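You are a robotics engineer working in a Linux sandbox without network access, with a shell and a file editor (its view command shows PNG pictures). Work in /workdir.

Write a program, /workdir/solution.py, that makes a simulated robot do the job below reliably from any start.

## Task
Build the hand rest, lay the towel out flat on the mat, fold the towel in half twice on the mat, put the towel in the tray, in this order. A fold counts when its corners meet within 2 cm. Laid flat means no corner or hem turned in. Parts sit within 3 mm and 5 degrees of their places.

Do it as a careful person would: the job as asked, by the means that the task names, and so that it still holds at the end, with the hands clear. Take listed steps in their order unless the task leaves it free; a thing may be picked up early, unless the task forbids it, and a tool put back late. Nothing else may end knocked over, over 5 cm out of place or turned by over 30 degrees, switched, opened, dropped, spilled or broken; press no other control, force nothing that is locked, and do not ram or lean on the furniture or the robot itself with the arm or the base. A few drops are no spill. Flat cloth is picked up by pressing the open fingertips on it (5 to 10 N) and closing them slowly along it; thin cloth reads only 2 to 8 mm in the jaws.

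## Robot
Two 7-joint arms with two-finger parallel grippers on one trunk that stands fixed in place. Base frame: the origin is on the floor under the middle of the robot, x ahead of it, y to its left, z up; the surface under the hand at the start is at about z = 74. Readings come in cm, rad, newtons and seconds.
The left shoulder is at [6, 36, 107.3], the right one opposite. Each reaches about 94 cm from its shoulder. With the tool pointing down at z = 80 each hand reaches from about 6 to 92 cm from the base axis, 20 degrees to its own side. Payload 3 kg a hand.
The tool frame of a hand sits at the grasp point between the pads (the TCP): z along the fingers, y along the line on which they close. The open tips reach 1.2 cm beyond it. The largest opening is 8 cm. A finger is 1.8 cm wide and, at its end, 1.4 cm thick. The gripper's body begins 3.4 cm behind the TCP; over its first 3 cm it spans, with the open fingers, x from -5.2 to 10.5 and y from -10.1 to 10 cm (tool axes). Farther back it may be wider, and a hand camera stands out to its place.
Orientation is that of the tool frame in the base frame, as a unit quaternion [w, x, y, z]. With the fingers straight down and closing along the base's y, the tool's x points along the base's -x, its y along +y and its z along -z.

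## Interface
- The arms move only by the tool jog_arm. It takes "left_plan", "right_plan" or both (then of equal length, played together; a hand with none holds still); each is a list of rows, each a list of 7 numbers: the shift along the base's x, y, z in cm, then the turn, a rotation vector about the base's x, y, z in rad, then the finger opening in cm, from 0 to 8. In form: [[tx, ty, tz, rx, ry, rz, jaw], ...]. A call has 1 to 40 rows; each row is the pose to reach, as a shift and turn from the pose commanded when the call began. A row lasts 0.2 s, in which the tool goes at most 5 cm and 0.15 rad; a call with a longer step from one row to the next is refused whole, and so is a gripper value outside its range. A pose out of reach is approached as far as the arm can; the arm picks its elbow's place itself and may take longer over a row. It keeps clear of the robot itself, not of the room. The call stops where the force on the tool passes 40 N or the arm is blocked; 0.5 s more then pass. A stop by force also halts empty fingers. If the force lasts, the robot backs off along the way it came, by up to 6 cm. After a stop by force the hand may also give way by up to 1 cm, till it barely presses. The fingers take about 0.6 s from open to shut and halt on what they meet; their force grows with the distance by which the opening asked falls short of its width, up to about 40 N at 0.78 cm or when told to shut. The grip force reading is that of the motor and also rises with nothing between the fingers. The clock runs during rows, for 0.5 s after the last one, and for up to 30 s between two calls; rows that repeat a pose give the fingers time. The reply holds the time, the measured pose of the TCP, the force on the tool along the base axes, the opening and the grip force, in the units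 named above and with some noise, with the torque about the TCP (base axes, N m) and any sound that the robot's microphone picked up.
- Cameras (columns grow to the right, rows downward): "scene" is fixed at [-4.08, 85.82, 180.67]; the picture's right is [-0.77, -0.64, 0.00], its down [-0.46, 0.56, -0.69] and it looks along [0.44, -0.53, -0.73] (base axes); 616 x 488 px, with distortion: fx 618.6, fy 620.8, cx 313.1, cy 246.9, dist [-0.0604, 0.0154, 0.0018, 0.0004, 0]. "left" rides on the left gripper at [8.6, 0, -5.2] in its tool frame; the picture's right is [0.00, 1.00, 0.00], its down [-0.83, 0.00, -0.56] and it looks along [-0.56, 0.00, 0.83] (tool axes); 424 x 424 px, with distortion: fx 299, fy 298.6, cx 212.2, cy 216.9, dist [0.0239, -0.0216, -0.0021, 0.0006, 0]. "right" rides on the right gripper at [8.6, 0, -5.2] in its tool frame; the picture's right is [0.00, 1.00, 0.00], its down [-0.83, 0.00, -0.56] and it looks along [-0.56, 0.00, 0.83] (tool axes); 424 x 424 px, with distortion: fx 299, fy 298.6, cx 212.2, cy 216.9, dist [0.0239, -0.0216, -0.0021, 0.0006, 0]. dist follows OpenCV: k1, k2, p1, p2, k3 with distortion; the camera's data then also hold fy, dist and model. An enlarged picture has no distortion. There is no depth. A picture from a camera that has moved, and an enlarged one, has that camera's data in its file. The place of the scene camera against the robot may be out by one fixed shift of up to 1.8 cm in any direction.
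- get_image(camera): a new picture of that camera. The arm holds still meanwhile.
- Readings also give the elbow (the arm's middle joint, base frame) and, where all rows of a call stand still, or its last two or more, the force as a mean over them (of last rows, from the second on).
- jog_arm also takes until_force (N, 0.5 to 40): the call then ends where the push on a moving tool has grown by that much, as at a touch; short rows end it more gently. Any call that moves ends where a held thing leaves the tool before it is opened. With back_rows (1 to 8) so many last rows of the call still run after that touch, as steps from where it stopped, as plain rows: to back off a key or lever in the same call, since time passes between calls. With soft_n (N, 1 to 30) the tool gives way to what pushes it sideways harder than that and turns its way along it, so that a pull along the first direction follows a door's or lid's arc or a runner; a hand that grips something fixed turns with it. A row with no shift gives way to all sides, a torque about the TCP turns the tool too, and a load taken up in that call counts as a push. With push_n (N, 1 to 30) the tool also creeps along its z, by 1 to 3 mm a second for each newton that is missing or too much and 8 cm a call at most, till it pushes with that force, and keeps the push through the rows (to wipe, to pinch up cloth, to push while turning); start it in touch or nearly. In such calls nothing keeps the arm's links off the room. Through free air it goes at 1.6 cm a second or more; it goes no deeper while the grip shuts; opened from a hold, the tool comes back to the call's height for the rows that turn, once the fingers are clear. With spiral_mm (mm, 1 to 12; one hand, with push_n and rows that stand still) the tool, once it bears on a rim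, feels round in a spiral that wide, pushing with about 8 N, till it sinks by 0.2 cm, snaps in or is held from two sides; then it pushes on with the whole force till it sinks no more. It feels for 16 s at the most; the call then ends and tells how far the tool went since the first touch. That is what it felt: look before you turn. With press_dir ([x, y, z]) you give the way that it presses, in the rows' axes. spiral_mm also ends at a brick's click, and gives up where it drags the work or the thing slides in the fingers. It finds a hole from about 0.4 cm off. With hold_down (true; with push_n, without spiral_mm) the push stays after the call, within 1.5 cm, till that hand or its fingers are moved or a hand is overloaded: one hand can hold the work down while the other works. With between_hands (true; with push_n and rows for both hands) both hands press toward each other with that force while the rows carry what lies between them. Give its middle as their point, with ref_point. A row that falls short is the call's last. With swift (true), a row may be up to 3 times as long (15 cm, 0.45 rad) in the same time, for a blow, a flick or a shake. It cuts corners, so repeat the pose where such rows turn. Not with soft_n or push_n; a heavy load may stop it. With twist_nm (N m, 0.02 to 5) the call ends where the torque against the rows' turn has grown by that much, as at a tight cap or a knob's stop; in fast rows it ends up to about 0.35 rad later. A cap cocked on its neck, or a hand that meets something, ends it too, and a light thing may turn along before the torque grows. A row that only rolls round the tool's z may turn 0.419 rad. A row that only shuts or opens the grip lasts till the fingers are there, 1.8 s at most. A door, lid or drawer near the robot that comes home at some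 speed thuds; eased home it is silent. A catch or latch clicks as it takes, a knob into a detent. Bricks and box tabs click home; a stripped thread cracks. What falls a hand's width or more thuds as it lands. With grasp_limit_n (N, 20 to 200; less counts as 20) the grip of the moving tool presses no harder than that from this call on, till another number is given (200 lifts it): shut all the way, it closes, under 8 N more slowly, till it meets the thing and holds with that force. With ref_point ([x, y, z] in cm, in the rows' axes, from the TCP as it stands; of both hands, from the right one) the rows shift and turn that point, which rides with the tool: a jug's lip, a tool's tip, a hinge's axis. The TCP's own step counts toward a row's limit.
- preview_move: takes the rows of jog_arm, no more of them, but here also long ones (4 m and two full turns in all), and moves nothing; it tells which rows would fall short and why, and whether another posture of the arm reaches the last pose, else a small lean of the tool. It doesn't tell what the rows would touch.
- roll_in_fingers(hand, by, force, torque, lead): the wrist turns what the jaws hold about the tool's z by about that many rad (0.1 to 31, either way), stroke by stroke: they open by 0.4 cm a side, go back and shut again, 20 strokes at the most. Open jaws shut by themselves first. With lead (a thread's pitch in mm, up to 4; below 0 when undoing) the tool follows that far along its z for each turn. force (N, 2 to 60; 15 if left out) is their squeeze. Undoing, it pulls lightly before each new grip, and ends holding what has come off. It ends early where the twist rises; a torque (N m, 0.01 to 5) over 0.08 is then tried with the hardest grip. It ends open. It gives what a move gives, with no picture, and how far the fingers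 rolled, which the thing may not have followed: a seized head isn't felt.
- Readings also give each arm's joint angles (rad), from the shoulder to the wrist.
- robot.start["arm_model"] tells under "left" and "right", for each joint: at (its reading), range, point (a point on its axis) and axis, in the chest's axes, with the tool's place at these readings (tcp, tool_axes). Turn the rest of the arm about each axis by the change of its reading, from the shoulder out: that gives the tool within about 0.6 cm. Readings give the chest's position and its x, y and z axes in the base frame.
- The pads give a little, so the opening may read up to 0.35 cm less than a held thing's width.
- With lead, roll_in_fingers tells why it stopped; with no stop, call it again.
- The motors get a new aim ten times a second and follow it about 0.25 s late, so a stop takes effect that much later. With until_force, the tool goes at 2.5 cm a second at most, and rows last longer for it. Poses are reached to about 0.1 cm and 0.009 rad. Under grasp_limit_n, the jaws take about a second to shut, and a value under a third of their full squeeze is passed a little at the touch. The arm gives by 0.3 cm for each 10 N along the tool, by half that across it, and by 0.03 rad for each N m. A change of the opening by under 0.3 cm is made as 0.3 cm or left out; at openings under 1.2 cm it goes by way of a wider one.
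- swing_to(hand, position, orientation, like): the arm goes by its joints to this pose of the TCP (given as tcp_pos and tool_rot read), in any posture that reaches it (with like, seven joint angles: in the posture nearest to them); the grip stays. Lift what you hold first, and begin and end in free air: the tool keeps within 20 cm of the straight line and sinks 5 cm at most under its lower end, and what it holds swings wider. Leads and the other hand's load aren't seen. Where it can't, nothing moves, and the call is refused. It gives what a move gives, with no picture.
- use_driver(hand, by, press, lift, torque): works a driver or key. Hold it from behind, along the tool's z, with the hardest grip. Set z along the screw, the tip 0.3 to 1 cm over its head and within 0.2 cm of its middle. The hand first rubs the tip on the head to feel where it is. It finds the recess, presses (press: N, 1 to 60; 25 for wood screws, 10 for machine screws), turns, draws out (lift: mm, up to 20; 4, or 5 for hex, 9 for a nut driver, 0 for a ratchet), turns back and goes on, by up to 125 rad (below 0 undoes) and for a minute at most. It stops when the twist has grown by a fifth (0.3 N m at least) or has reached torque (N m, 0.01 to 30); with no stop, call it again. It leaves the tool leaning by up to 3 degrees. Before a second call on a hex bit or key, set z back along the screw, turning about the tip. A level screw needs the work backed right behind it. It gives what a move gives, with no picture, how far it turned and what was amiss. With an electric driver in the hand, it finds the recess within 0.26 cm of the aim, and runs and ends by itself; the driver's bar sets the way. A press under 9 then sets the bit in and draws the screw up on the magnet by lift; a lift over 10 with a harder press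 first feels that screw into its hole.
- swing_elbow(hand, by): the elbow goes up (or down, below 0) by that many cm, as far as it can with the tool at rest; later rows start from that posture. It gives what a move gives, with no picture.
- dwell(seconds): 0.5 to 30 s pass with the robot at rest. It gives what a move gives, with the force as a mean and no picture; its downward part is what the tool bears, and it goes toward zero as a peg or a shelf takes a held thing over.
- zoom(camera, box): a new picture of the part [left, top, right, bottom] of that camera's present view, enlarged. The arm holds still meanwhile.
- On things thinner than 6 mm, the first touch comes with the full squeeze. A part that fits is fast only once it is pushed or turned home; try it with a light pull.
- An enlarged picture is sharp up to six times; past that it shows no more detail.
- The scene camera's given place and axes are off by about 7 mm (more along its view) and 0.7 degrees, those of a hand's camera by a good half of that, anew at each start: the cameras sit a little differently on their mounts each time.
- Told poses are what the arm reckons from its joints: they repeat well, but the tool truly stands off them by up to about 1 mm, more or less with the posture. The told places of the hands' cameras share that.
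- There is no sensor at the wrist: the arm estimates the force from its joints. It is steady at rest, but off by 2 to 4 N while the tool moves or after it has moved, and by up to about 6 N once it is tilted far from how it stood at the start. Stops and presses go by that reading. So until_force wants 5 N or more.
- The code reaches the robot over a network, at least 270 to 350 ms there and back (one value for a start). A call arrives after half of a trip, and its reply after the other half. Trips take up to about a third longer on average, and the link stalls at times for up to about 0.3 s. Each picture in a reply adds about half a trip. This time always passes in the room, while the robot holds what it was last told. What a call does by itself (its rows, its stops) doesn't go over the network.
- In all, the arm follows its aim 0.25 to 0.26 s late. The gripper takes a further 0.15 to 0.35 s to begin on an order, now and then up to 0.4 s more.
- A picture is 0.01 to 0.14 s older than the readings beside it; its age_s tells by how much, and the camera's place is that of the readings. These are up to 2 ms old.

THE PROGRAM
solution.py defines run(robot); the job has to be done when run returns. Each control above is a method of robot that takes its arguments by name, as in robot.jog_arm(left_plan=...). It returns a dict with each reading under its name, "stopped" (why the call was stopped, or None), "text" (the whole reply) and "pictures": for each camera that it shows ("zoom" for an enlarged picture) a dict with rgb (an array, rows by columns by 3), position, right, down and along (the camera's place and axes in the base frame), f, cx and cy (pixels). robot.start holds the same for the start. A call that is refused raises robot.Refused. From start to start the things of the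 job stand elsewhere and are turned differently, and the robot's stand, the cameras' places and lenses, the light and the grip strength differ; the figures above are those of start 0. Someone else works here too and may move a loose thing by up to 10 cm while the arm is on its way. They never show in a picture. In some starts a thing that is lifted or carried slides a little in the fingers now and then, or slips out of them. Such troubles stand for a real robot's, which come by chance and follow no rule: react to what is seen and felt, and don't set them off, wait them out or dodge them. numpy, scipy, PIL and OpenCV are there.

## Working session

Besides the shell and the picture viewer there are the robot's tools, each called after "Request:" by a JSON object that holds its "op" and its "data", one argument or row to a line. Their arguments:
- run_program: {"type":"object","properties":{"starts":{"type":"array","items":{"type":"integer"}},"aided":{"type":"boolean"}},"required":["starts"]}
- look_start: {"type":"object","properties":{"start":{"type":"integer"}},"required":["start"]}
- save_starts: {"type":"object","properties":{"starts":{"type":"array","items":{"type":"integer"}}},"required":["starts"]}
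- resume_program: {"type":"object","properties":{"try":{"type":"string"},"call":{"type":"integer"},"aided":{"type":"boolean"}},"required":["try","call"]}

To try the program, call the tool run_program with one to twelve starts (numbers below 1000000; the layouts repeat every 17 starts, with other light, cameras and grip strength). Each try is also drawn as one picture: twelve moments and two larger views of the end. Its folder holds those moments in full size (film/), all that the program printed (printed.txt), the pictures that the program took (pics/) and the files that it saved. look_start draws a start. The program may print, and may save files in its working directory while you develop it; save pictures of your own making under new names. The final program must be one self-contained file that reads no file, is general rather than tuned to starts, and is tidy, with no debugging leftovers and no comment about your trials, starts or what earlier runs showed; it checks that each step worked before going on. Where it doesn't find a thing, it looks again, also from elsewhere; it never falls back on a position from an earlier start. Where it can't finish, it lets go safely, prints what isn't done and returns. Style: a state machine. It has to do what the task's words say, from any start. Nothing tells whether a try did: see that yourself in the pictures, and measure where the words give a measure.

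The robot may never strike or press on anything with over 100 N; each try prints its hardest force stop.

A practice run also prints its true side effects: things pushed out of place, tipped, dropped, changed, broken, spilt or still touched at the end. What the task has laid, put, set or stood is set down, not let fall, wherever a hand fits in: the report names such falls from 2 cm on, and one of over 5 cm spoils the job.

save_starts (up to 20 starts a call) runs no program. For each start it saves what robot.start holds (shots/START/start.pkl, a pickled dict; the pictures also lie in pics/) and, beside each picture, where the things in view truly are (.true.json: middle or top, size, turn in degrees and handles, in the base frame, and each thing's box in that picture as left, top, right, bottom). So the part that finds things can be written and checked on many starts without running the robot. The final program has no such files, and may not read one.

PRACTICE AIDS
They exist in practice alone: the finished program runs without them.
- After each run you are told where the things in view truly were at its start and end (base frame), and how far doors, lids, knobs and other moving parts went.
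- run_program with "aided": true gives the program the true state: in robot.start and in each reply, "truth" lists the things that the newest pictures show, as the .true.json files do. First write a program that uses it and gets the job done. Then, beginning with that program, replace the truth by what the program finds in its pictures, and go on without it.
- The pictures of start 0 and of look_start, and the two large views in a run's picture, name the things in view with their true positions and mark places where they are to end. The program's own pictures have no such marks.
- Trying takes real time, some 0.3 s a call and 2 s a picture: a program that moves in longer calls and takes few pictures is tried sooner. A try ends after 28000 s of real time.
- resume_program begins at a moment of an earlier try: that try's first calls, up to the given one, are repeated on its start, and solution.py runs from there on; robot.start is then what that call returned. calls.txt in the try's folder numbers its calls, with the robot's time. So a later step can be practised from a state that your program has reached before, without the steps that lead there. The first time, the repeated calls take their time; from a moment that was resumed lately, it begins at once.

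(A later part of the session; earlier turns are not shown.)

```bash
cd /workdir && cat src/c_things.py
```

```text
# ---------------------------------------------------------------- finding rigid things

def ring(length, width, radius, z):
    """The outline of a rectangle with round corners."""
    angles = np.linspace(0, math.pi / 2, 7)
    corner = np.c_[length / 2 - radius + radius * np.cos(angles), width / 2 - radius + radius * np.sin(angles)]
    return at_height(np.vstack([corner * s for s in ((1, 1), (-1, 1), (-1, -1), (1, -1))]), z)


def slab(length, width, radius, low, high):
    return np.vstack([ring(length, width, radius, low), ring(length, width, radius, high)])


def turned(*profile):
    """The convex pieces of a round thing, from its (height, radius) profile."""
    rings = [ring(2 * r, 2 * r, r, z) for z, r in profile]
    return [np.vstack(pair) for pair in zip(rings, rings[1:])]


@dataclass(eq=False)
class Kind:
    name: str
    colours: tuple
    length: float
    width: float
    height: float
    solids: list


MAT = Kind("mat", ("salmon",), 36.0, 35.0, 0.2, [slab(36.0, 35.0, 2.0, 0.1, 0.2)])
TRAY = Kind("tray", ("teal",), 20.5, 20.5, 2.2, [np.vstack([ring(19.9, 19.9, 1.5, 0), ring(20.5, 20.5, 1.8, 2.2)])])
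FOOT = Kind("foot", ("wood", "brass"), 20.0, 7.5, 1.4, [slab(20.0, 7.5, 0.2, 0, 1.4)])
CRADLE = Kind("cradle", ("wood", "brass"), 20.0, 5.6, 2.6, [slab(20.0, 5.6, 0.3, 0, 2.6)])
CUSHION = Kind("cushion", ("pink",), 18.6, 4.4, 3.0,
               [np.vstack([slab(18.6, 4.4, 0.6, 0.3, 2.5), slab(17.8, 3.6, 0.3, 0, 3.0)])])
LEG = Kind("leg", ("brass",), 2.6, 2.6, 5.0,
           turned((0, 1.3), (0.9, 1.1), (4.0, 1.1), (4.5, 1.3), (5.0, 1.3)) + turned((5.0, 0.45), (6.2, 0.4)))
FALLEN_LEG = Kind("fallen leg", ("brass",), 6.2, 2.6, 2.6,
                  [(solid - vec(0, 0, 2.9)) @ turn([0, -math.pi / 2, 0]) + vec(0, 0, 1.3) for solid in LEG.solids])
MAT_TOP = TABLE + MAT.height

# Where the parts belong, seen from the foot.
LEG_SEATS = [vec(side * 6.8, 0, FOOT.height, 0) for side in (-1, 1)]
CRADLE_SEAT = vec(0, 0, FOOT.height + LEG.height, 0)
CUSHION_SEAT = CRADLE_SEAT + vec(0, 0, 1.8, 0)
FRAME = Kind("frame", ("wood", "brass"), 20.0, 5.6, CRADLE_SEAT[2] + CRADLE.height,
             FOOT.solids + [place(CRADLE.solids[0], CRADLE_SEAT)])


def silhouette(view, kind, pose):
    """Points of the thing that make its outline in the picture, and the outward directions there."""
    pixels = [view.project(place(solid, pose)).astype(np.float32) for solid in kind.solids]
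    hulls = [cv2.convexHull(p, returnPoints=False)[:, 0] for p in pixels]
    points, normals = [], []
    for k, (solid, hull) in enumerate(zip(kind.solids, hulls)):
        corners = solid[np.append(hull, hull[0])]
        run = np.append(0, np.cumsum(np.linalg.norm(np.diff(corners, axis=0), axis=1)))
        along = np.arange(0.1, run[-1], max(0.25, run[-1] / 200))
        own = np.stack([np.interp(along, run, c) for c in corners.T], -1)
        side = np.diff(view.project(place(corners, pose)), axis=0)[np.searchsorted(run, along) - 1]
        out = unit(np.c_[side[:, 1], -side[:, 0]])
        outside = view.project(place(own, pose)) + out
        keep = np.ones(len(own), bool)
        for other in set(range(len(hulls))) - {k}:
            keep &= [cv2.pointPolygonTest(pixels[other][hulls[other]], tuple(p), False) < 0 for p in outside]
        points.append(own[keep])
        normals.append(out[keep])
    return np.vstack(points), np.vstack(normals)


class Edges:
    """Where the thing's colour really ends in one picture, within reach of the outline of a guessed pose."""

    def __init__(self, view, kind, pose, reach):
        points, normals = silhouette(view, kind, pose)
        scale = view.f[0] / view.depth(place(points, pose))
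        pixels = view.project(place(points, pose))
        steps = np.arange(-reach - 0.3, reach + 0.31, 0.05)
        lines = pixels[:, None] + normals[:, None] * (steps * scale[:, None])[..., None]
        profile = view.pick(view.mask(*kind.colours), lines)
        seen = ~np.isnan(profile).any(1)
        fall = ndimage.correlate1d(np.nan_to_num(profile), [1, 1, 1, 1, 1, 0, 0, 0, -1, -1, -1, -1, -1])[:, 6:-6] / 5
        best = np.argmax(fall - 0.1 * np.abs(steps[6:-6]) / reach, 1)
        found = seen & (fall[np.arange(len(best)), best] > 0.5)
        pixels = pixels + normals * (steps[6:-6][best] * scale)[:, None]
        self.total, self.seen = len(points), int(seen.sum())
        self.points, self.normals, self.scale = points[found], normals[found], scale[found]
        self.pixels = self.sharpen(view, pixels[found])

    def sharpen(self, view, pixels):
        """Moves rough edge pixels to where half of the colour is the thing's, whatever the shade outside."""
        span = np.maximum(6.0, 0.25 * self.scale)[:, None]
        lines = pixels[:, None] + self.normals[:, None] * (np.linspace(-1, 1, 25) * span)[..., None]
        rgb = np.stack([ndimage.map_coordinates(np.float32(c), lines.T[::-1], order=1, mode="nearest").T
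                        for c in cv2.split(view.rgb)], -1)
        inner, outer = rgb[:, :5].mean(1), unit(rgb[:, -5:].mean(1))
        own = inner - outer * (inner * outer).sum(1, keepdims=True)
        share = (rgb * own[:, None]).sum(2) / np.maximum((own * own).sum(1, keepdims=True), 1e-3)
        return pixels + self.normals * span * (2 * np.clip(2 * share - 0.5, 0, 1).mean(1, keepdims=True) - 1)

    def misses(self, view, pose):
        """How far the outline of a pose lies from these edges, in cm."""
        return ((view.project(place(self.points, pose)) - self.pixels) * self.normals).sum(1) / self.scale


def fit(views, kind, pose, free=(0, 1, 3), reach=1.2):
    """Moves a guessed pose onto the edges seen; returns it, and the share of its outline that they bear out."""
    values = vec(pose, np.zeros(5 - len(pose)), 0.0)
    free = [k for k in free if k < 3 or kind is not LEG] + [5]
    for step in (reach, max(reach / 2, 0.5), 0.5, 0.4):
        edges, before = [Edges(view, kind, values[:5], step) for view in views], values.copy()

        def misses(tried):
            values[free] = tried
            return vec(*(e.misses(view, values[:5]) + values[5] for e, view in zip(edges, views)),
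                       0.05 * (values - before), np.full(8, values[5]))

        values[free] = optimize.least_squares(misses, before[free], loss="cauchy", f_scale=step / 3).x
    good = sum((np.abs(e.misses(view, values[:5])) < 0.25).sum() for e, view in zip(edges, views))
    return values[:5], good / max(sum(e.seen for e in edges), 0.25 * sum(e.total for e in edges), 1)


def calibrate(views, mat):
    """The error of a camera's mount and the mat's pose, from pictures of the mat from several sides."""
    values = vec(np.zeros(6), mat[[0, 1, 3]], 0.0)
    for reach in (2.0, 1.0, 0.5, 0.5):
        pose = vec(values[6:8], TABLE, values[8])
        edges = [Edges(view.remounted(values[:6]), MAT, pose, reach) for view in views]

        def misses(v):
            tried = vec(v[6:8], TABLE, v[8])
            return vec(*(e.misses(view.remounted(v[:6]), tried) + v[9] / e.scale for e, view in zip(edges, views)),
                       v[:3] * 0.2, v[3:6] * 10, v[9] * 0.1)

        result = optimize.least_squares(misses, values, loss="cauchy", f_scale=reach / 5)
        values = result.x
    return values[:6], vec(values[6:8], TABLE, values[8]), float(np.median(np.abs(result.fun)))


class Grid:
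    """Cells on a level plane."""

    def __init__(self, low, high, cell):
        self.low, self.cell = np.asarray(low, float), cell
        self.xy = np.stack(np.meshgrid(*(np.arange(a, b, cell) for a, b in zip(low, high)), indexing="ij"), -1)

    def holds(self, point):
        return bool(np.all(point[:2] > self.low) and np.all(point[:2] < self.xy[-1, -1]))

    def colour(self, views, z, *colours):
        """1 where all views that see a cell show one of the colours, 0 where not, NaN where none sees it."""
        return np.fmin.reduce([view.sample(at_height(self.xy, z), *colours) for view in views])

    def peaks(self, score, least, apart, count):
        score, found = score.copy(), []
        while len(found) < count and score.max() > least:
            index = np.unravel_index(score.argmax(), score.shape)
            found.append(index)
            score[np.linalg.norm(self.xy - self.xy[index], axis=-1) < apart] = -1
        return found


def search(views, kind, grid, z=TABLE):
    """Poses at which a flat-topped thing stands out from its surroundings by colour, the clearest first."""
    top = np.nan_to_num(grid.colour(views, z + kind.height, *kind.colours), nan=0.5).astype(np.float32)
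    half = int((math.hypot(kind.length, kind.width) / 2 + 2) / grid.cell)
    offsets = np.moveaxis(np.mgrid[-half:half + 1, -half:half + 1], 0, -1) * grid.cell
    yaws, scores = np.arange(0, math.pi, math.pi / 40), []
    for yaw in yaws:
        beyond = np.maximum(np.abs(offsets @ heading(yaw)) - kind.length / 2,
                            np.abs(offsets @ across(heading(yaw))) - kind.width / 2)
        inside, around = beyond < 0, (beyond >= 0) & (beyond < 1.2)
        kernel = inside / inside.sum() - around / around.sum()
        scores.append(cv2.filter2D(top, -1, kernel, borderType=cv2.BORDER_REPLICATE))
    scores = np.array(scores)
    return [vec(grid.xy[i], z, yaws[scores[(slice(None), *i)].argmax()])
            for i in grid.peaks(scores.max(0), 0.4, kind.length / 2, 3)]


def find(views, kind, grid, levels=(TABLE,), hints=()):
    """The pose of a thing of this kind that the pictures bear out best, or None."""
    guesses = [*hints, *(guess for z in levels for guess in search(views, kind, grid, z))]
    fits = [fit(views, kind, guess, range(5)) for guess in guesses]
    pose, support = max((f for f in fits if grid.holds(f[0])), key=lambda f: f[1], default=(None, 0))
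    return pose if support > 0.5 else None


def leg_evidence(views, feet):
    """For each place of a standing leg, how well the pictures agree on brass all the way up."""
    total, weights = 0.0, 0.0
    for view in views:
        column = np.array([view.sample(feet + z * UP, "brass") for z in (0.3, 1.2, 2.5, 3.8, 4.8)])
        seen = (~np.isnan(column)).sum(0)
        slant = np.arccos(unit(view.pos - feet)[..., 2])
        weight = np.clip((slant - 0.25) / 0.25, 0.1, 1.0) * (seen >= 3)
        total, weights = total + weight * np.nansum(column, 0) / np.maximum(seen, 1), weights + weight
    return total / np.maximum(weights, min(1.5, len(views)))


def find_legs(views, grid):
    """The poses of the legs that stand upright, the surest first."""
    fits = []
    for z in (TABLE, TABLE + FOOT.height):
        score = ndimage.gaussian_filter(leg_evidence(views, at_height(grid.xy, z)), 0.5 / grid.cell)
        fits += [fit(views, LEG, vec(grid.xy[i], z, 0), range(3)) for i in grid.peaks(score, 0.35, 2.4, 3)]
    legs = []
    for pose, support in sorted(fits, key=lambda f: -f[1]):
        if support > 0.45 and all(dist(pose[:2], other[:2]) > 2.4 for other in legs):
            legs.append(pose)
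    return legs


def find_fallen_leg(views, grid, known):
    """The pose of a leg that lies on its side, apart from the known legs, or None."""
    cells = np.array([at_height(grid.xy, TABLE + z) for z in np.arange(0.7, 5.0, 0.6)])
    shares = np.array([view.sample(cells, "brass") for view in views])
    brass = np.nansum(shares, 0) / np.maximum((~np.isnan(shares)).sum(0), 2)
    for leg in known:
        brass[:, np.linalg.norm(grid.xy - leg[:2], axis=-1) < 2.2] = 0
    score = ndimage.gaussian_filter(brass, (1, 0.7 / grid.cell, 0.7 / grid.cell))
    fits = []
    for index in grid.peaks(score.max(0), 0.35, 5.0, 2):
        weights = (brass ** 3 * (np.linalg.norm(grid.xy - grid.xy[index], axis=-1) < 4)).ravel()
        middle = np.average(cells.reshape(-1, 3), 0, weights)
        yaw = bearing(np.linalg.eigh(np.cov(cells.reshape(-1, 3)[:, :2].T, aweights=weights))[1][:, 1])
        fits += [fit(views, FALLEN_LEG, vec(middle[:2] + 0.4 * heading(a), middle[2] - 1.3, a), range(5))
                 for a in (yaw, yaw + math.pi)]
    pose, support = max(fits, key=lambda f: f[1], default=(None, 0))
    return pose if support > 0.3 else None


def top_points(kind, pose):
    """Points spread over the top of a thing, for keeping clear of it."""
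    xs, ys = (np.linspace(-size / 2, size / 2, int(size) + 2) for size in (kind.length, kind.width))
    return place(box(xs, ys, [max(solid[:, 2].max() for solid in kind.solids)]), pose)


def hand_clearance(pose, opening, obstacles):
    """The least gap between the upright hand at a pose, or on its way down to it, and the points."""
    local = place(obstacles, invert(pose))
    local[:, 1] = np.abs(local[:, 1])
    gaps = []
    for low, high in (((-1.0, opening / 2, -TIP), (1.0, opening / 2 + 1.6)),
                      ((-1.2, opening / 2, 1.0), (1.2, opening / 2 + 2.8)),
                      ((-4.0, -1, 3.4), (4.0, 10.2)), ((-10.5, -1, 3.4), (0, 2.5))):
        gaps.append(np.maximum((low - local).max(1), (local[:, :2] - high).max(1)).min())
    return min(gaps)
```

```bash
cd /workdir && cat src/d_rest.py exp/harness.py exp/t_rest.py dev.py m.sh mk.sh mont.py
```

```text
# ---------------------------------------------------------------- the workplace

class Bench:
    """What the two jobs share: the robot, the mat that it goes by, and the idle arm's place."""

    def __init__(self, robot):
        self.rig = Rig(robot)
        self.mat = None

    def on_mat(self, x, y, z=MAT_TOP):
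        """The point that lies so far ahead and to the left of the mat's middle."""
        return at_height(place(vec(x, y, 0), self.mat), z)

    def resting(self, pose):
        """The pose as it is, or set exactly on the table or the mat if it is about that low and level."""
        if pose[2] > TABLE + 0.7 or abs(pose[4]) > 0.06:
            return pose
        on_mat = np.abs(place(pose[:3], invert(self.mat))[:2]).max() < MAT.width / 2
        return vec(pose[:2], MAT_TOP if on_mat else TABLE, pose[3], 0)

    def parked(self, hand):
        side = SIDE[hand]
        return vec(33, side * max(52, side * self.mat[1] + 50), 110), tool_rot(), 8.0

    def take_turn(self, hand):
        """Gets the other arm out of this one's way."""
        other = OTHER[hand]
        if dist(self.rig.pos(other), self.parked(other)[0]) > 3:
            self.rig.rise(other, 98)
            self.rig.go(other, *self.parked(other))

    def spot_mat(self):
        """Where the mat lies, roughly, by its colour in all three cameras."""
        grid = Grid((20, -50), (90, 50), 1.0)
        views = [self.rig.look(hand) for hand in HANDS]
        views.append(View(self.rig.call("get_image", camera="scene")["pictures"]["scene"]))
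        seen = np.fmax.reduce([view.sample(at_height(grid.xy, MAT_TOP), "salmon") for view in views]) > 0.5
        seen = ndimage.binary_opening(seen, iterations=2)
        middle = np.median(grid.xy[seen], 0) if seen.sum() > 100 else (self.rig.pos("left") + self.rig.pos("right"))[:2] / 2
        self.mat = vec(middle, TABLE, 0)

    def calibrate(self, hand):
        """Measures the mat, and with it how the hand's camera really sits and tints."""
        rig, side = self.rig, SIDE[hand]
        self.take_turn(hand)
        rig.mount[hand], rig.cast[hand] = np.zeros(6), USUAL_CAST
        views = [rig.look_at(hand, self.on_mat(-2, 3 * side), 44)]
        guesses = search(views, MAT, Grid(self.mat[:2] - 40, self.mat[:2] + 40, 1.0))
        if not guesses:
            raise Setback("the mat is not to be seen")
        self.mat = vec(guesses[0][:3], wrap(guesses[0][3], math.pi / 2))
        rig.cast[hand] += np.median(views[0].chroma[views[0].mask("salmon") > 0], 0) - COLOURS["salmon"]
        views[0].sort(rig.cast[hand])
        for x, y, far, yaw, tilt in ((0, 0, 42, 0.9, 0.3), (-12, 10, 22, 0.6, 0.6), (-12, -8, 22, -1.4, 0.6),
                                     (0, 0, 42, -1.9, 0.3)):
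            views.append(rig.look_at(hand, self.on_mat(x, y * side), far, yaw * side, tilt))
        rig.mount[hand], self.mat, miss = calibrate(views, self.mat)
        if miss > 0.1:
            raise Setback("the pictures of the mat disagree")


# ---------------------------------------------------------------- the hand rest

# The opening to come with, and the heights over a part's bottom at which it can be held, the best first.
GRASPS = {LEG: (4.8, (4.0,)), FALLEN_LEG: (4.2, (1.5, 2.0)), CRADLE: (7.2, (2.0, 3.0)), CUSHION: (6.0, (2.4, 3.2))}
CRUISE = TABLE + 17
SURVEY = ((0, 4, 0.0, 0.3), (-6, 30, 1.1, 0.55), (16, 32, 0.3, 0.45), (14, 30, -1.5, 0.55), (-7, 30, -1.5, 0.55))


def sits_at(kind, pose, seat):
    """Whether both ends of a part are down in its place."""
    ends = box((-kind.length / 2, kind.length / 2), (0,), (0,))
    seat = vec(seat[:3], pose[3] + wrap(seat[3] - pose[3], math.pi))
    off = place(ends, pose) - place(ends, seat)
    return np.abs(off[:, :2]).max() < 0.45 and np.abs(off[:, 2]).max() < 0.5


class Builder:
    """The states that put the hand rest together, with the left hand."""

    hand = "left"

    def __init__(self, bench):
        self.bench, self.rig = bench, bench.rig
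        self.foot = None
        self.parts = []
        self.framed = False
        self.held = None
        self.setbacks = 0

    # ---- what is where

    def obstacles(self, but=None):
        return np.vstack([top_points(kind, pose) for kind, pose in self.parts if pose is not but])

    def survey(self):
        """Finds every part anew, and so sees what the last step did and which comes next."""
        rig, bench = self.rig, self.bench
        bench.take_turn(self.hand)
        rig.rise(self.hand, CRUISE + 5)
        shift = (self.setbacks + 1) % 3 - 1
        views = [rig.look_at(self.hand, bench.on_mat(x + 3 * shift, y - 4 * shift), 38, yaw - 0.2 * shift, tilt)
                 for x, y, yaw, tilt in SURVEY]
        grid = Grid(bench.mat[:2] + (-20, -22), bench.mat[:2] + (34, 46), 0.4)

        def found(kind, *seats, hints=()):
            pose = find(views, kind, grid, [TABLE] + [TABLE + seat[2] for seat in seats], hints)
            if pose is None:
                raise Setback(f"the {kind.name} is not to be seen")
            self.note("found", kind, pose, "")
            return bench.resting(pose)

        cushion = found(CUSHION, CUSHION_SEAT)
        cradle = None if self.framed else found(CRADLE, CRADLE_SEAT)
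        top = cushion if self.framed else cradle
        raised = top[2] > TABLE + 5
        foot = found(FRAME if self.framed or raised else FOOT, hints=[vec(top[:2], TABLE, top[3])] * int(raised))
        self.foot = vec(foot[:2], TABLE, wrap(foot[3] + math.pi / 2, math.pi) - math.pi / 2)
        self.framed = self.framed or sits_at(CRADLE, cradle, compose(self.foot, CRADLE_SEAT))
        self.parts = [(FRAME if self.framed or raised else FOOT, self.foot), (CUSHION, cushion)]
        if self.framed:
            if sits_at(CUSHION, cushion, compose(self.foot, CUSHION_SEAT)):
                return None
            return partial(self.set_cushion if self.staged(cushion) else self.stage, CUSHION, cushion)
        self.parts.append((CRADLE, cradle))
        legs = [] if raised else find_legs(views, grid)[:2]
        fallen = None if raised or len(legs) == 2 else find_fallen_leg(views, grid, legs)
        self.parts += [(LEG, leg) for leg in legs] + [(FALLEN_LEG, fallen)] * (fallen is not None)
        for k, p in self.parts[3:]: self.note("found", k, p, "")
        return self.choose(cushion, cradle, legs, fallen)

    def staged(self, pose):
        return pose[1] < self.bench.mat[1] + 7 and pose[2] < TABLE + 0.8 and abs(pose[4]) < 0.05

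    def choose(self, cushion, cradle, legs, fallen):
        """The long parts go onto the mat first: beside the foot, the hand could not get at them later."""
        waiting = [(kind, pose) for kind, pose in ((CUSHION, cushion), (CRADLE, cradle)) if not self.staged(pose)]
        if waiting and fallen is None:
            return partial(self.stage, *max(waiting, key=lambda part: part[1][2] - 0.2 * part[1][1]))
        seats = [compose(self.foot, seat) for seat in LEG_SEATS]
        loose = [leg for leg in legs if all(dist(leg[:3], seat[:3]) > 0.7 for seat in seats)]
        free = [k for k in (0, 1) if all(dist(leg[:3], seats[k][:3]) > 0.7 for leg in legs)]
        if not free:
            return partial(self.set_cradle, CRADLE, cradle)
        if fallen is not None and (not loose or fallen[2] > TABLE + 0.6 or waiting):
            return partial(self.raise_leg, FALLEN_LEG, fallen)
        if not loose:
            raise Setback("a leg is not to be seen")
        leg = min(loose, key=lambda pose: dist(pose[:2], self.foot[:2]))
        peg = max(free, key=lambda k: min((dist(seats[k][:2], p[:2]) for p in loose if p is not leg), default=0))
        return partial(self.set_leg, leg, LEG_SEATS[peg])

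    def measure(self, kind, pose):
        """Looks at a thing from close by; a setback if it is no longer there."""
        rig, hand = self.rig, self.hand
        rig.rise(hand, CRUISE)
        middle = pose[:3] + UP * min(kind.height, 3.0)
        around = place(box((-kind.length / 2 - 2, kind.length / 2 + 2), (-kind.width / 2 - 2, kind.width / 2 + 2),
                           (0, kind.height + 1)), pose)
        if kind is LEG:
            views, free = [rig.look_at(hand, middle, 22, yaw, 0.7, around) for yaw in (0.5, -1.0)], range(3)
        elif kind is FALLEN_LEG:
            views, free = [rig.look_at(hand, middle, 22, yaw, 0.5, around) for yaw in (0.8, -0.5, -1.8)], range(5)
        else:
            views, free = [rig.look_at(hand, middle, 26, -2.0 if self.staged(vec(pose, 0)) else 0.0, 0.0, around)], (0, 1, 3)
        guesses = [pose] + [compose(pose, vec(-0.8, 0, 0, math.pi))] * (kind is FALLEN_LEG)
        found, support = max((fit(views, kind, guess, free) for guess in guesses), key=lambda f: f[1])
        self.note("measure", kind, found, support)
        if support < (0.35 if kind is FALLEN_LEG else 0.55):
            raise Setback(f"the {kind.name} is not where it was")
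        return self.bench.resting(found)

    # ---- handling

    def grasp_for(self, kind, pose, obstacles):
        """The hand's pose for taking a part, as central and as deep as the things around it allow."""
        opening, heights = GRASPS[kind]
        if kind is LEG:
            ways = [(0.0, yaw) for yaw in np.arange(-1.5, 0.8, 0.25)]
        else:
            shifts = (-0.4, -1.6, 0.8) if kind is FALLEN_LEG else (0, -1.5, 1.5, -3, 3, -5, 5)
            ways = [(shift, wrap(pose[3] + 0.85, math.pi) - 0.85) for shift in shifts]

        def cost(option):
            grasp, price = option
            return price - 5 * min(hand_clearance(grasp, opening, obstacles), 0.6)

        return min(((vec(place(vec(shift, 0, 0), pose) + UP * height, yaw), 0.25 * abs(shift) + 0.3 * abs(yaw) + height)
                    for shift, yaw in ways for height in heights), key=cost)[0]

    def shut_on(self, kind):
        self.rig.grip(self.hand, 0.0)
        self.note("grip", kind, np.zeros(3), self.rig.width(self.hand))
        if not kind.width - 0.7 < self.rig.width(self.hand) < kind.width + 0.3:
            self.rig.grip(self.hand, GRASPS[kind][0])
            raise Setback(f"the {kind.name} is not between the fingers")

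    def take(self, kind, seen):
        """Picks a loose part up."""
        rig, hand = self.rig, self.hand
        pose = self.measure(kind, seen)
        grasp = self.grasp_for(kind, pose, self.obstacles(seen))
        rig.go(hand, vec(grasp[:2], max(CRUISE - 3, grasp[2] + 7)), tool_rot(grasp[3]), GRASPS[kind][0])
        rig.settle(hand, grasp + vec(0, 0, 4.5, 0))
        again, support = fit([rig.look(hand)], kind, pose)
        self.note("again", kind, again, support)
        if support < 0.25 or abs(place(again[:3], invert(grasp))[1]) > 0.6:
            raise Setback(f"the {kind.name} has been moved")
        if rig.follow({hand: [(grasp[:3],)]}, 0.5, until_force=8):
            if kind is not FALLEN_LEG or rig.pos(hand)[2] > grasp[2] + 1.2:
                raise Setback(f"the fingers met something on the way to the {kind.name}")
            rig.go(hand, rig.pos(hand) + 0.3 * UP)
        self.shut_on(kind)
        grip = compose(invert(rig.pose(hand)), pose)
        self.held = kind, vec(grip[0], 0, grip[2], math.pi * round(grip[3] / math.pi)) * (1 if kind is not LEG else vec(0, 0, 1, 0))
        self.parts = [part for part in self.parts if part[1] is not seen]

    def carry(self, target, above):
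        """Takes the held part to so far above a pose, low but clear of what lies on the way. Returns the hand's goal."""
        rig, hand = self.rig, self.hand
        kind, grip = self.held
        start, goal, obstacles = rig.pose(hand), compose(target, invert(grip)), self.obstacles()
        goal[3] = split_rot(hand, tool_rot(goal[3]))[0]
        count = 2 + int(max(dist(start[:2], goal[:2]), 12 * abs(goal[3] - start[3])) / 1.5)
        way = np.linspace(start, goal, count)
        for pose in way:
            local = np.abs(place(obstacles, invert(compose(pose, grip))))
            near = (local[:, 0] < kind.length / 2 + 1.0) & (local[:, 1] < kind.width / 2 + 1.0)
            pose[2] = max(MAT_TOP + 0.4, obstacles[near, 2].max(initial=0) + 0.7) - grip[2]
            while hand_clearance(pose, kind.width, obstacles) < 0.5:
                pose[2] += 0.5
        way[0, 2], way[-1, 2] = max(way[0, 2], start[2] + 0.4), goal[2] + above
        levels = np.maximum(way[1:, 2], way[:-1, 2])
        stations = [(vec(pose[:2], z), tool_rot(pose[3])) for k, z in enumerate(levels) for pose in way[k:k + 2]]
        rig.travel(2.0, **{hand: [s for k, s in enumerate(stations) if k == 0 or dist(s[0], stations[k - 1][0]) + dist(s[1], stations[k - 1][1]) > 0]})
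        if rig.width(hand) < kind.width - 0.8:
            raise Setback(f"the {kind.name} has slipped out")
        return goal

    def release(self):
        self.rig.grip(self.hand, self.held[0].width + 1.4)
        self.held = None
        self.rig.go(self.hand, self.rig.pos(self.hand) + UP * 6, step=2.0)

    def free_spot(self, spots, length, width):
        """Of the given poses, the first around which so much room is free, or else the roomiest."""
        obstacles = self.obstacles()

        def room(spot):
            return min((np.abs(place(obstacles, invert(spot))[:, :2]) - (length / 2, width / 2)).max(1).min(), 4.0)

        return max(spots, key=room)

    def put_aside(self):
        """Sets the held part down where there is room."""
        kind, on_mat = self.held[0], self.bench.on_mat
        if kind in (LEG, FALLEN_LEG):
            spots = [vec(on_mat(x, y), 0) for x in (-8, -13, -2) for y in (26, 20, 32, 14)]
            spot = self.free_spot(spots, 20, 16)
        else:
            spots = [vec(on_mat(x, y), -math.pi / 2) for y in (-2, -6, 2) for x in (4, -7, 9, -12)]
            spot = self.free_spot(spots, kind.length, kind.width)
        goal = self.carry(spot, 0.8)
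        self.rig.lower(self.hand, goal[2] - 1.5)
        self.release()

    def seat(self, kind, target, depth):
        """Lowers the held part into its place, feeling for it if it stands on a rim."""
        rig, hand = self.rig, self.hand
        goal = self.carry(target, depth + 1.0)
        rig.settle(hand, goal + vec(0, 0, depth + 0.8, 0))
        touched = rig.lower(hand, goal[2] - 0.8, 7.0)
        self.note("touch", None, rig.pose(hand) - goal, touched)
        if touched and rig.pos(hand)[2] > goal[2] + depth * 0.45:
            rig.jog({hand: [np.zeros(7)] * 3}, push_n=10, spiral_mm=4)
            self.note("spiral", None, rig.pose(hand) - goal, rig.read["stopped"])
        if not touched or abs(rig.pos(hand)[2] - goal[2]) > depth * 0.5:
            raise Setback(f"the {kind.name} does not go into its place")

    # ---- the steps

    def stage(self, kind, pose):
        self.take(kind, pose)
        self.put_aside()
        return self.survey

    def set_leg(self, leg, seat):
        foot = self.measure(FOOT, self.foot)
        self.take(LEG, leg)
        self.seat(LEG, vec(compose(foot, seat)[:3], 0), 1.4)
        self.release()
        return self.survey

    def set_cradle(self, kind, pose):
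        """Puts the cradle on the pins, and slides the frame away from the mat, where the hands need room."""
        rig, hand = self.rig, self.hand
        foot = self.measure(FOOT, self.foot)
        self.take(kind, pose)
        self.seat(kind, compose(foot, CRADLE_SEAT + vec(0, 0, 0, self.held[1][3])), 1.2)
        shift = self.bench.mat[1] + 33 - foot[1]
        if shift > 1:
            rig.go(hand, rig.pos(hand) + vec(0, shift, 0.1), step=1.0)
        self.release()
        return self.survey

    def set_cushion(self, kind, pose):
        foot = self.measure(FRAME, self.foot)
        self.take(kind, pose)
        self.seat(kind, compose(foot, CUSHION_SEAT + vec(0, 0, 0, self.held[1][3])), 0.8)
        self.release()
        return self.survey

    def raise_leg(self, kind, seen):
        """Stands a fallen leg up. It first has to lie in the open, with its pin away from the robot."""
        rig, hand = self.rig, self.hand
        room = np.abs(place(self.obstacles(seen), invert(seen[:4]))[:, :2] - (2, 0)) - (10, 11)
        if abs(wrap(seen[3])) > 0.5 or seen[2] > TABLE + 0.6 or room.max(1).min() < 0:
            return self.stage(kind, seen)
        pose = self.measure(kind, seen)
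        if abs(wrap(pose[3])) > 0.6:
            return self.stage(kind, seen)
        lean, up = 0.87, 3.3
        lying, upright = tool_rot(pose[3], -lean), tool_rot(pose[3], math.pi / 2 - lean)
        grasp = place(vec(up - 2.9, 0, 1.6), pose[:4])
        rig.travel(3.0, **{hand: [(grasp + 10 * UP, lying, 4.8), (grasp + 2 * UP,)]})
        if rig.follow({hand: [(grasp,)]}, 0.4, until_force=8):
            rig.go(hand, rig.pos(hand) + 0.3 * UP)
        self.shut_on(kind)
        rig.travel(2.0, **{hand: [(grasp + 3.5 * UP,), (grasp + 4.5 * UP, upright)]})
        touched = rig.lower(hand, pose[2] + up - 0.8)
        self.note("stand", None, rig.pos(hand), touched)
        rig.travel(**{hand: [(None, None, 3.0), (None, None, 3.4), (None, None, 5.5), (None,), (None,)]})
        rig.go(hand, rig.pos(hand) - 8 * upright[:, 2], step=2.0)
        return self.survey

    def recover(self):
        rig, hand = self.rig, self.hand
        self.setbacks += 1
        if self.held and rig.width(hand) > self.held[0].width - 0.8:
            rig.go(hand, rig.pos(hand) + UP * 2, step=1.0)
            self.put_aside()
        self.held = None
        rig.rise(hand, CRUISE)
        rig.go(hand, jaw=8.0)
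        return self.survey

    def note(self, *a):
        pass


import json,time
class Dev:
    def __init__(self,rig):
        np.set_printoptions(precision=2,suppress=True,linewidth=250)
        self.LOG=open('log.txt','w'); self.n=0; self.rig=rig; self.shots=[]; self.t0=time.time(); self.state=''
        call=rig.call
        def counted(name,**k):
            r=call(name,**k); self.n+=1
            if r.get('stopped') and 'as much as was asked' not in r['stopped']: self.log('   STOP',self.n,r['stopped'][:110])
            if name in('get_image','zoom'):
                h=k['camera']
                self.shots.append(dict(n=self.n,state=self.state,hand=h,width=rig.width(h) if h in HANDS else 0,mount=list(rig.mount.get(h,np.zeros(6))),cast=[float(x) for x in rig.cast.get(h,USUAL_CAST)],truth=r.get('truth'),read={k:v for k,v in rig.read.items() if 'tcp_pos' in k or 'tool_rot' in k or 'width' in k}))
                json.dump(self.shots,open('shots.json','w'))
            return r
        rig.call=counted
    def log(self,*a): print(*a,file=self.LOG,flush=True)
    def note(self,tag,kind,pose,x):
        tr=''; rig=self.rig
        if kind is not None and tag!='grip' and rig.read.get('truth'):
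            ts=[t for t in rig.read['truth'] if t['name'].endswith('foot' if kind is FRAME else kind.name.split()[-1])]
            if ts:
                t=min(ts,key=lambda t:dist(t['centre'][:2],pose[:2]))
                tr=f"err {pose[:3]-vec(t['centre'][:2],t['foot_top_z'][0])} {math.degrees(wrap(pose[3]-math.radians(t['yaw']),math.pi))*(kind is not LEG):.1f} tilt {t['tilt']}"
        self.log(' ',self.n,tag,kind.name if kind else '',pose,x if not isinstance(x,float) else round(x,2),tr)
def run(robot):
    bench=Bench(robot); rig=bench.rig; D=Dev(rig); b=Builder(bench); b.note=D.note
    bench.spot_mat(); bench.calibrate('left'); D.log('mat',bench.mat,rig.mount['left'])
    state=b.survey; steps=0
    while state and b.setbacks<5 and steps<36:
        steps+=1; D.state=getattr(state,'func',state).__name__
        D.log(D.state,D.n,rig.read['time_s'])
        try:
            state=state()
            if DROP and D.state=='survey' and state and state.func==b.set_leg and not hasattr(b,'dropped'):
                b.dropped=1; b.take(LEG,state.args[0])
                rng=np.random.default_rng(int(abs(rig.pos('left')[0])*100))
                where=[b.foot[:2],bench.on_mat(-5,24)[:2]][rng.integers(2)]
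                rig.travel(left=[(vec(rig.pos('left')[:2],86),),(vec(where,86),tool_rot(rng.uniform(-2,.5),0.5)),(vec(where,81.5),)])
                rig.grip('left',8); rig.rise('left',96); b.held=None; state=b.survey
        except Setback as e:
            D.log('SETBACK',D.n,e); print('SETBACK',D.n,e); state=b.recover
    print('end',state,rig.read['time_s'],round(time.time()-D.t0))
import json,glob,sys,os
import numpy as np, cv2
from PIL import Image
def pic(path):
    d=json.load(open(path[:-4]+'.json')); d['rgb']=np.array(Image.open(path).convert('RGB')); return d
def tri(vs,us):
    A=np.zeros((3,3)); b=np.zeros(3)
    for v,u in zip(vs,us):
        r=v.rays(np.array(u,float)); r/=np.linalg.norm(r); M=np.eye(3)-np.outer(r,r); A+=M; b+=M@v.pos
    return np.linalg.solve(A,b)
STARTS=[0,1,2,3,4,5,6,7,8,9,11,12]
def load(s,View,run='018'):
    d=f'/workdir/runs/{run}_start{s}'
    fs=[f for f in sorted(glob.glob(d+'/pics/*.png')) if '/000_' not in f]
    log=json.load(open(d+'/log.json'))
    out=[]
    for f,(tag,h,tr) in zip(fs,log):
        v=View(pic(f)); v.hide_fingers(8.0); v.tag=tag; v.hand=h; v.truth=tr; v.file=f; out.append(v)
    T={}
    for v in out:
        names={}
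        for t in v.truth:
            n=t['name'].split()[-1]
            if n=='tray' and 'centre' not in t: continue
            names.setdefault(n,[]).append(t)
        for n,l in names.items():
            if len(l)>=len(T.get(n,[])): T[n]=l
    return out,T
def lib(*fs):
    ns={}
    src=''.join(open('/workdir/src/'+f).read() for f in fs)
    open('/workdir/tmp/_lib.py','w').write(src)
    sys.path.insert(0,'/workdir/tmp'); import importlib; m=importlib.import_module('_lib'); return m

def overlay(L,v,items=(),scale=2,labels=False):
    im=v.rgb.copy()
    if labels:
        pal=np.array([(128,128,128),(255,150,150),(0,170,170),(255,0,150),(120,0,255),(170,110,40),(255,230,0)],np.uint8); im=pal[v.labels]
    im=(im*(0.5+0.5*v.clear[...,None])).astype(np.uint8)
    im=cv2.resize(im,None,fx=scale,fy=scale,interpolation=cv2.INTER_CUBIC)
    for kind,pose in items:
        P,n=L.silhouette(v,kind,pose)
        for u in v.project(L.place(P,pose)): cv2.circle(im,tuple(int(round(x)) for x in np.clip((u+.5)*scale-.5,-9999,9999)),1 if scale>1 else 0,(0,255,0),-1)
    return im
def sheet(ims,cols,path='/workdir/tmp/a.png'):
    ims=list(ims)
    while len(ims)%cols: ims.append(np.zeros_like(ims[0]))
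    Image.fromarray(np.vstack([np.hstack(ims[i:i+cols]) for i in range(0,len(ims),cols)])).save(path)
def tpose(t):
    c=t.get('centre',t.get('top')); z=t['foot_top_z'][0] if 'foot_top_z' in t else 74.0
    return np.array([c[0],c[1],z,np.radians(t['yaw'])])
def shots(L,d):
    d=glob.glob('/workdir/runs/'+d)[0]
    fs=[f for f in sorted(glob.glob(d+'/pics/*.png')) if '/000_' not in f]
    class Lazy(dict):
        def view(s):
            v=L.View(pic(s['file']),s['cast'])
            if s['hand']!='scene': v.hide_fingers(s['width'])
            v=v.remounted(np.array(s['mount'])); v.truth=s['truth']; v.n=s['n']; v.hand=s['hand']; return v
    return [Lazy(s,file=f) for f,s in zip(fs,json.load(open(d+'/shots.json')))]
def things(vs,name):
    best=[]
    for v in vs:
        l=[t for t in (v.truth or []) if t['name'].endswith(name)]
        if len(l)>=len(best): best=l
    return best
#!/bin/bash
# m.sh run cols size [grep]
cd /workdir; d=$(ls -d runs/$1_* | head -1); python3 mont.py tmp/a.png $2 $3 $(ls $d/pics/*.png | grep -v /000_ | grep -E "${4:-.}")
#!/bin/bash
cd /workdir; cat "$@" > solution.py; python3 -m py_compile solution.py
import sys,glob
from PIL import Image, ImageDraw
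out=sys.argv[1]; cols=int(sys.argv[2]); size=int(sys.argv[3]); fs=sys.argv[4:]
rows=(len(fs)+cols-1)//cols
ims=[Image.open(f).convert('RGB') for f in fs]
ims=[im.resize((size,int(im.height*size/im.width)),Image.LANCZOS) for im in ims]
H=max(im.height for im in ims)
W=Image.new('RGB',(cols*size,rows*H))
for i,(f,im) in enumerate(zip(fs,ims)):
    ImageDraw.Draw(im).text((3,3),f.split('/')[-1][:-4] if len(set(x.split('/')[-1] for x in fs))==len(fs) else f.split('/')[1]+'/'+f.split('/')[-1][:-4],fill=(255,255,0))
    W.paste(im,((i%cols)*size,(i//cols)*H))
W.save(out)
```

```bash
cd /workdir && cat exp/rig0.py exp/e7.py exp/e8.py exp/e9.py exp/e10.py; ls runs | tail -30
```

```text
import time, pickle
class Rig:
    def __init__(self, robot):
        self.robot=robot; self.r=dict(robot.start)
        self.jaw={h:(0.0 if self.r[h+'_grip_force']>5 else min(8.0,round(self.r[h+'_gripper_width']+0.01,1))) for h in HANDS}
        self.t0=time.time(); self.truth=robot.start.get('truth')
    def take(self,r):
        self.r.update(r)
        if r.get('truth'): self.truth=r['truth']
        return r
    def pos(self,h): return np.array(self.r[h+'_tcp_pos'])
    def rot(self,h):
        q=self.r[h+'_tool_rot']; return Rotation.from_quat([q[1],q[2],q[3],q[0]]).as_matrix()
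    def width(self,h): return self.r[h+'_gripper_width']
    def force(self,h): return np.array(self.r[h+'_wrist_force'])
    def path(self,ways,step=4.0,spin=0.13,**kw):
        """ways: {hand:[(pos,rot,jaw),...]} equal length"""
        hs=list(ways); n=len(ways[hs[0]])
        cur={h:(self.pos(h),self.rot(h),self.jaw[h]) for h in hs}
        base=dict(cur); seq={h:[] for h in hs}
        steps=step if hasattr(step,'__len__') else [step]*n
        for i in range(n):
            nxt={}
            m=1
            for h in hs:
                p,R,j=ways[h][i]
                nxt[h]=(cur[h][0] if p is None else np.array(p,float),cur[h][1] if R is None else R,cur[h][2] if j is None else j)
                m=max(m,math.ceil(dist(nxt[h][0],cur[h][0])/steps[i]),math.ceil(np.linalg.norm(rotvec(nxt[h][1]@cur[h][1].T))/spin))
            for h in hs:
                rv=rotvec(nxt[h][1]@cur[h][1].T)
                for k in range(1,m+1):
                    t=k/m
                    seq[h].append((cur[h][0]+(nxt[h][0]-cur[h][0])*t,turn(rv*t)@cur[h][1],cur[h][2]+(nxt[h][2]-cur[h][2])*t))
            cur=nxt
        N=len(seq[hs[0]])
        for a in range(0,N,40):
            plans={h+'_plan':[[*map(float,p-base[h][0]),*map(float,rotvec(R@base[h][1].T)),float(j)] for p,R,j in seq[h][a:a+40]] for h in hs}
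            r=self.take(self.robot.jog_arm(**plans,**kw))
            for h in hs:
                base[h]=seq[h][a:a+40][-1]; self.jaw[h]=base[h][2]
            if r['stopped']:
                print('STOP',r['stopped']); break
        return r
    def go(self,h,p=None,R=None,j=None,**kw): return self.path({h:[(p,R,j)]},**kw)
    def rows(self,h,rows,**kw):
        r=self.take(self.robot.jog_arm(**{h+'_plan':[[float(v) for v in x] for x in rows]},**kw)); self.jaw[h]=float(rows[-1][6]); return r
    def grip(self,h,j,**kw): return self.rows(h,[[0]*6+[j]],**kw)
    def look(self,c): return View(self.take(self.robot.get_image(camera=c))['pictures'][c])
    def zoom(self,c,box): return View(self.take(self.robot.zoom(camera=c,box=[int(b) for b in box]))['pictures']['zoom'])
    def show(self,tag,hs=HANDS):
        print(f"[{tag}] t={self.r['time_s']} real={time.time()-self.t0:.0f}",*[f"{h[0]}: {self.r[h+'_tcp_pos']} F{self.r[h+'_wrist_force']} w{self.width(h)} g{self.r[h+'_grip_force']}" for h in hs],self.r.get('stopped'),flush=True)
    def thing(self,name): return [t for t in self.truth if t['name'].endswith(name)]
def cam_pose(eye,yaw=0.0,tilt=0.0):
    R=tool_rot(yaw,tilt-0.597)
    return np.array(eye,float)-R@np.array([8.6,0,-5.2]),R
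def tow(g,tag):
    t=g.thing('towel')
    if t: t=t[0]; print('   towel',tag,t['centre'],t['own_corners'],'top',t['top_z'],'open',t['lies_open'])
def pinch(g,h,xy,yaw=0,jaw=4,z0=74.2,force=7,R=None,n=10):
    R=tool_rot(yaw) if R is None else R
    g.path({h:[(vec(xy,max(z0+10,0)),R,jaw),(vec(xy,z0+3.0),R,jaw)]}); g.show('above',[h])
    g.rows(h,[[0,0,-0.4*i,0,0,0,jaw] for i in range(1,9)],until_force=6); g.show('touch',[h])
    g.rows(h,[[0,0,0,0,0,0,jaw]]*3+[[0,0,0,0,0,0,jaw*(1-i/n)] for i in range(1,n+1)]+[[0]*7]*3,push_n=force); g.show('shut',[h])
def pinch(g,h,xy,yaw=0,jaw=4,z0=74.2,force=7,R=None,rate=0.3):
    R=tool_rot(yaw) if R is None else R
    g.path({h:[(vec(xy,max(z0+10,0)),R,jaw),(vec(xy,z0+2.8),R,jaw)]})
    g.rows(h,[[0,0,-0.4*i,0,0,0,jaw] for i in range(1,12)],until_force=6); z=g.pos(h)[2]
    w=jaw; k=0
    for k in range(6):
        n=max(1,math.ceil(w/rate))
        r=g.rows(h,[[0,0,0,0,0,0,w]]*3+[[0,0,0,0,0,0,w*(1-i/n)] for i in range(1,n+1)]+[[0]*7]*2,push_n=force)
        w=g.width(h)
        if not r['stopped']: break
    print(f'  pinch touch {z} calls {k+1} w {w} g {g.r[h+"_grip_force"]} z {g.pos(h)[2]} F {g.force(h)}')
def corners(g): return np.array(g.thing('towel')[0]['own_corners'])
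def epinch(g,h,p,d,yaw,jaw=3.0,out=0.3,z0=74.2,force=7,drop=0.0,follow=1.0,rate=0.3,high=8):
    """p edge point, d inward; drop: outer finger lower by that"""
    d=unit(d); xy=np.array(p[:2])+d*(jaw/2-out)
    ang=math.asin(drop/(jaw+0.7))
    R=turn(-ang*vec(across(d),0))@tool_rot(yaw)
    g.path({h:[(vec(xy,z0+high),R,jaw),(vec(xy,z0+2.8),R,jaw)]})
    g.rows(h,[[0,0,-0.4*i,0,0,0,jaw] for i in range(1,12)],until_force=6); z=g.pos(h)[2]
    w=jaw
    for k in range(6):
        js=list(np.arange(w-0.35,1.19,-0.35))+[0.0]
        rows=[[0,0,0,0,0,0,w]]*3+[[*(d*follow*max(w-max(j,0.6),0)/2),0,0,0,0,j] for j in js]
        r=g.rows(h,rows+[rows[-1]]*2,push_n=force)
        w=g.width(h)
        if not r['stopped']: break
    print(f'  epinch touch {z} calls {k+1} w {w} g {g.r[h+"_grip_force"]} at {g.pos(h)} F {g.force(h)}')
def overview(g,m,tag=''):
    g.path({'left':[(vec(45,40,105),tool_rot(0),8)],'right':[(*cam_pose([m[0],m[1],115],0,0),8)]})
    g.look('right'); tow(g,tag)
def rpinch(g,h,p,d,yaw,jaw=4.5,out=0.4,z0=74.2,force=7,drop=0.9,wend=1.6,maxroll=0.3,high=8,step=0.35,cb=None):
    d=vec(unit(d),0); ax=-vec(across(d[:2]),0)
    def pose(w):
        ang=min(maxroll,math.asin(drop/(w+1.4))); T=turn(ang*ax)
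        return inner+T@(-d*w/2+UP*1.2), T@tool_rot(yaw)
    inner=vec(np.array(p[:2]),z0+drop)+d*(jaw-out)
    P,R=pose(jaw)
    g.path({h:[(P+UP*high,R,jaw),(P+UP*1.2,R,jaw)]})
    g.rows(h,[[0,0,-0.4*i,0,0,0,jaw] for i in range(1,12)],until_force=6); z=g.pos(h)[2]-P[2]
    w=jaw
    for k in range(6):
        P,R=pose(w)
        js=list(np.arange(w-step,wend-0.01,-step))+[0.0]
        rows=[[0,0,0,0,0,0,w]]*3
        for j in js:
            P2,R2=pose(max(j,min(w,wend)))
            rows.append([*(P2-P),*rotvec(R2@R.T),j])
        r=g.rows(h,rows+[rows[-1]]*2,push_n=force,press_dir=[0,0,-1])
        w=g.width(h)
        if not r['stopped']: break
        print('    stop at',w,g.r[h+"_grip_force"],r['stopped'][:70])
    print(f'  rpinch touch {z:.2f} calls {k+1} w {w} g {g.r[h+"_grip_force"]} at {g.pos(h)} F {g.force(h)}')
    g.grip(h,0); print('   reshut',g.width(h),g.r[h+"_grip_force"])
def zoomat(g,c,p,s=60):
    v=g.look(c); u=v.project(p); u=np.clip(u,s,424-s); g.zoom(c,[u[0]-s,u[1]-s,u[0]+s,u[1]+s])
def run(robot):
    g=Rig(robot)
    m=np.array([53.5,7.4,74.2]); P=math.pi
    C=corners(g)
    g.go('right',vec(55,-15,95),tool_rot(0))
    epinch(g,'left',C[2],[-1,-1],-P/4)
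    epinch(g,'right',C[1],[-1,1],P/4)
    s=13.2
    def both(pts,**kw): g.path({'left':[(vec(m[0]+x,m[1]+s,z),None,None) for x,z in pts],'right':[(vec(m[0]+x,m[1]-s,z),None,None) for x,z in pts]},**kw)
    both([(8,90),(-5,108),(-21,106)],step=3); g.show('hang'); g.look('scene'); tow(g,'hang')
    both([(-21,104),(-13,100),(9,79),(13.2,77.5)],step=2); g.show('laid')
    g.path({h:[(None,None,1),(None,None,2),(None,None,3),(None,None,4),(None,None,4),(g.pos(h)+[0,0,10],None,4)] for h in HANDS})
    overview(g,m,'flat')
    C=corners(g)
    # fold near to far, hem pinch
    nl,nr,fl,fr=C[3],C[0],C[2],C[1]
    e=unit((nl-nr)[:2]); d=-across(e)
    g.go('right',vec(45,-15,95),tool_rot(0.8))
    epinch(g,'left',nl[:2]-e*1.6,d,bearing(d)-P/2)
    epinch(g,'right',nr[:2]+e*1.6,d,bearing(d)+P/2)
    W={}
    for h,t,sg in (('left',fl,-1),('right',fr,1)):
        a=g.pos(h); b=vec(t[:2]+e*1.6*sg-d*2.0,77.3); R=g.rot(h)
        W[h]=[(a+(b-a)*u+[0,0,z],turn(vec(across(d),0)*ang)@R,None) for u,z,ang in [(0.04,2,0),(0.2,7,0),(0.4,11,0.1),(0.55,11.5,0.2),(0.8,6.5,0.4),(0.95,2,0.5),(1,0,0.5)]]
    g.path(W,step=2); g.show('folded'); g.look('scene'); tow(g,'held')
    g.path({h:[(None,None,1),(None,None,2),(None,None,3),(None,None,3),(g.pos(h)+vec(d*2,2),None,3),(g.pos(h)+vec(d*2,12),None,3)] for h in HANDS})
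    overview(g,m,'fold1'); g.look('scene')
def run(robot):
    g=Rig(robot)
    m=np.array([53.5,7.4,74.2]); P=math.pi
    d=np.array([0,-1.0]); h='left'; a=g.pos(h)*[1,1,0]+[0,0,76]
    b=vec(63,-6.5+3.0,78.6); R=tool_rot(0)
    g.path({'right':[(*cam_pose([36,-36,95],0.9,1.0),8)]})
    W={h:[(a+(b-a)*u+[0,0,z],turn(vec(across(d),0)*ang)@R,None) for u,z,ang in [(0.2,7,0),(0.4,11,0.1),(0.55,11.5,0.2),(0.8,6.5,0.4),(0.95,2,0.5),(1,0,0.5)]]}
    g.path(W,step=2); g.show('folded'); zoomat(g,'right',[62,0,75],60); tow(g,'held')
    g.path({h:[(None,None,1.5),(None,None,2.5),(None,None,3.5),(None,None,4),(g.pos(h)+vec(d*2,2),None,4),(g.pos(h)+vec(d*2,12),None,4)]})
    g.go('left',vec(45,40,105),tool_rot(0),8)
    zoomat(g,'right',[62,0,75],60); zoomat(g,'scene',[62,0,75],60)
    overview(g,m,'fold2')
def run(robot):
    g=Rig(robot)
    for h,o,p,d,eye,yw,kw in [('left','right',[63,23.0],[0,-1.0],[36,-12,90],0.8,dict(jaw=4.5,drop=0.9)),('right','left',[63,-6.9],[0,1.0],[36,26,90],-0.8,dict(jaw=6,drop=1.0,force=10))]:
        d=np.array(d)
        g.path({o:[(*cam_pose(np.array(eye)+[0,0,8],yw,1.0),8)]})
        g.path({h:[(vec(p,95),tool_rot(0),8)],o:[(*cam_pose(np.array(eye),yw,1.0),8)]})
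        rpinch(g,h,p,d,0,**kw)
        g.look(h)
        g.go(h,g.pos(h)+vec(d*0.7,4),step=1); g.show('lift'); zoomat(g,o,g.pos(h)-UP,50); tow(g,'lift'); g.look(h); zoomat(g,'scene',g.pos(h),50)
        g.go(h,g.pos(h)+vec(-d*0.7,-3),step=1); g.grip(h,5); g.go(h,g.pos(h)+[0,0,10]); g.go(h,vec(45,-35*d[1],105))
def run(robot):
    g=Rig(robot)
    m=np.array([53.5,7.4,74.2]); P=math.pi; tr=np.array([48.2,-23.5])
    g.look('right'); tow(g,'before')
    h='right'; o='left'
    g.path({h:[(vec(55,0,95),tool_rot(0),8)],o:[(*cam_pose([36,30,92],-0.8,1.0),8)]})
    d=np.array([0,-1.0])
    rpinch(g,h,[62,7.8],d,0,jaw=6.5,out=0.5,drop=1.6,force=6,wend=2.5,maxroll=0.3)
    a=g.pos(h); R=tool_rot(0); zoomat(g,o,a,60); tow(g,'pinched')
    g.path({h:[(a+[0,-2,5],R,None),(a+[0,-9,12],R,None),(a+[0,-11,20],R,None)]},step=1.5); g.show('hang'); zoomat(g,o,g.pos(h)-[0,0,5],80); tow(g,'hang'); zoomat(g,'scene',g.pos(h)-[0,0,5],70)
    g.path({h:[(vec(tr+[0,-9],95),R,None),(vec(tr+[0,-7],88.5),R,None),(vec(tr+[0,3],79),R,None),(vec(tr+[0,5],77),R,None)]},step=1.5); g.show('down'); zoomat(g,o,vec(tr,76),50); tow(g,'down')
    g.path({h:[(None,None,2.5),(None,None,3.5),(None,None,4.5),(None,None,5.5),(g.pos(h)+[0,0,12],None,5.5)]})
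    g.go(h,*cam_pose([tr[0],tr[1],105],0,0),8); g.look(h); tow(g,'end'); zoomat(g,o,vec(tr,76),50); zoomat(g,'scene',vec(tr,76),50)
016_start10
017_start10
018_start0
018_start1
018_start11
018_start12
018_start2
018_start3
018_start4
018_start5
018_start6
018_start7
018_start8
018_start9
019_start0
019_start4
019_start7
019_start9
020_start0
020_start10
020_start11
020_start13
020_start14
020_start2
020_start5
020_start7
021_start0
021_start11
021_start13
021_start5
```

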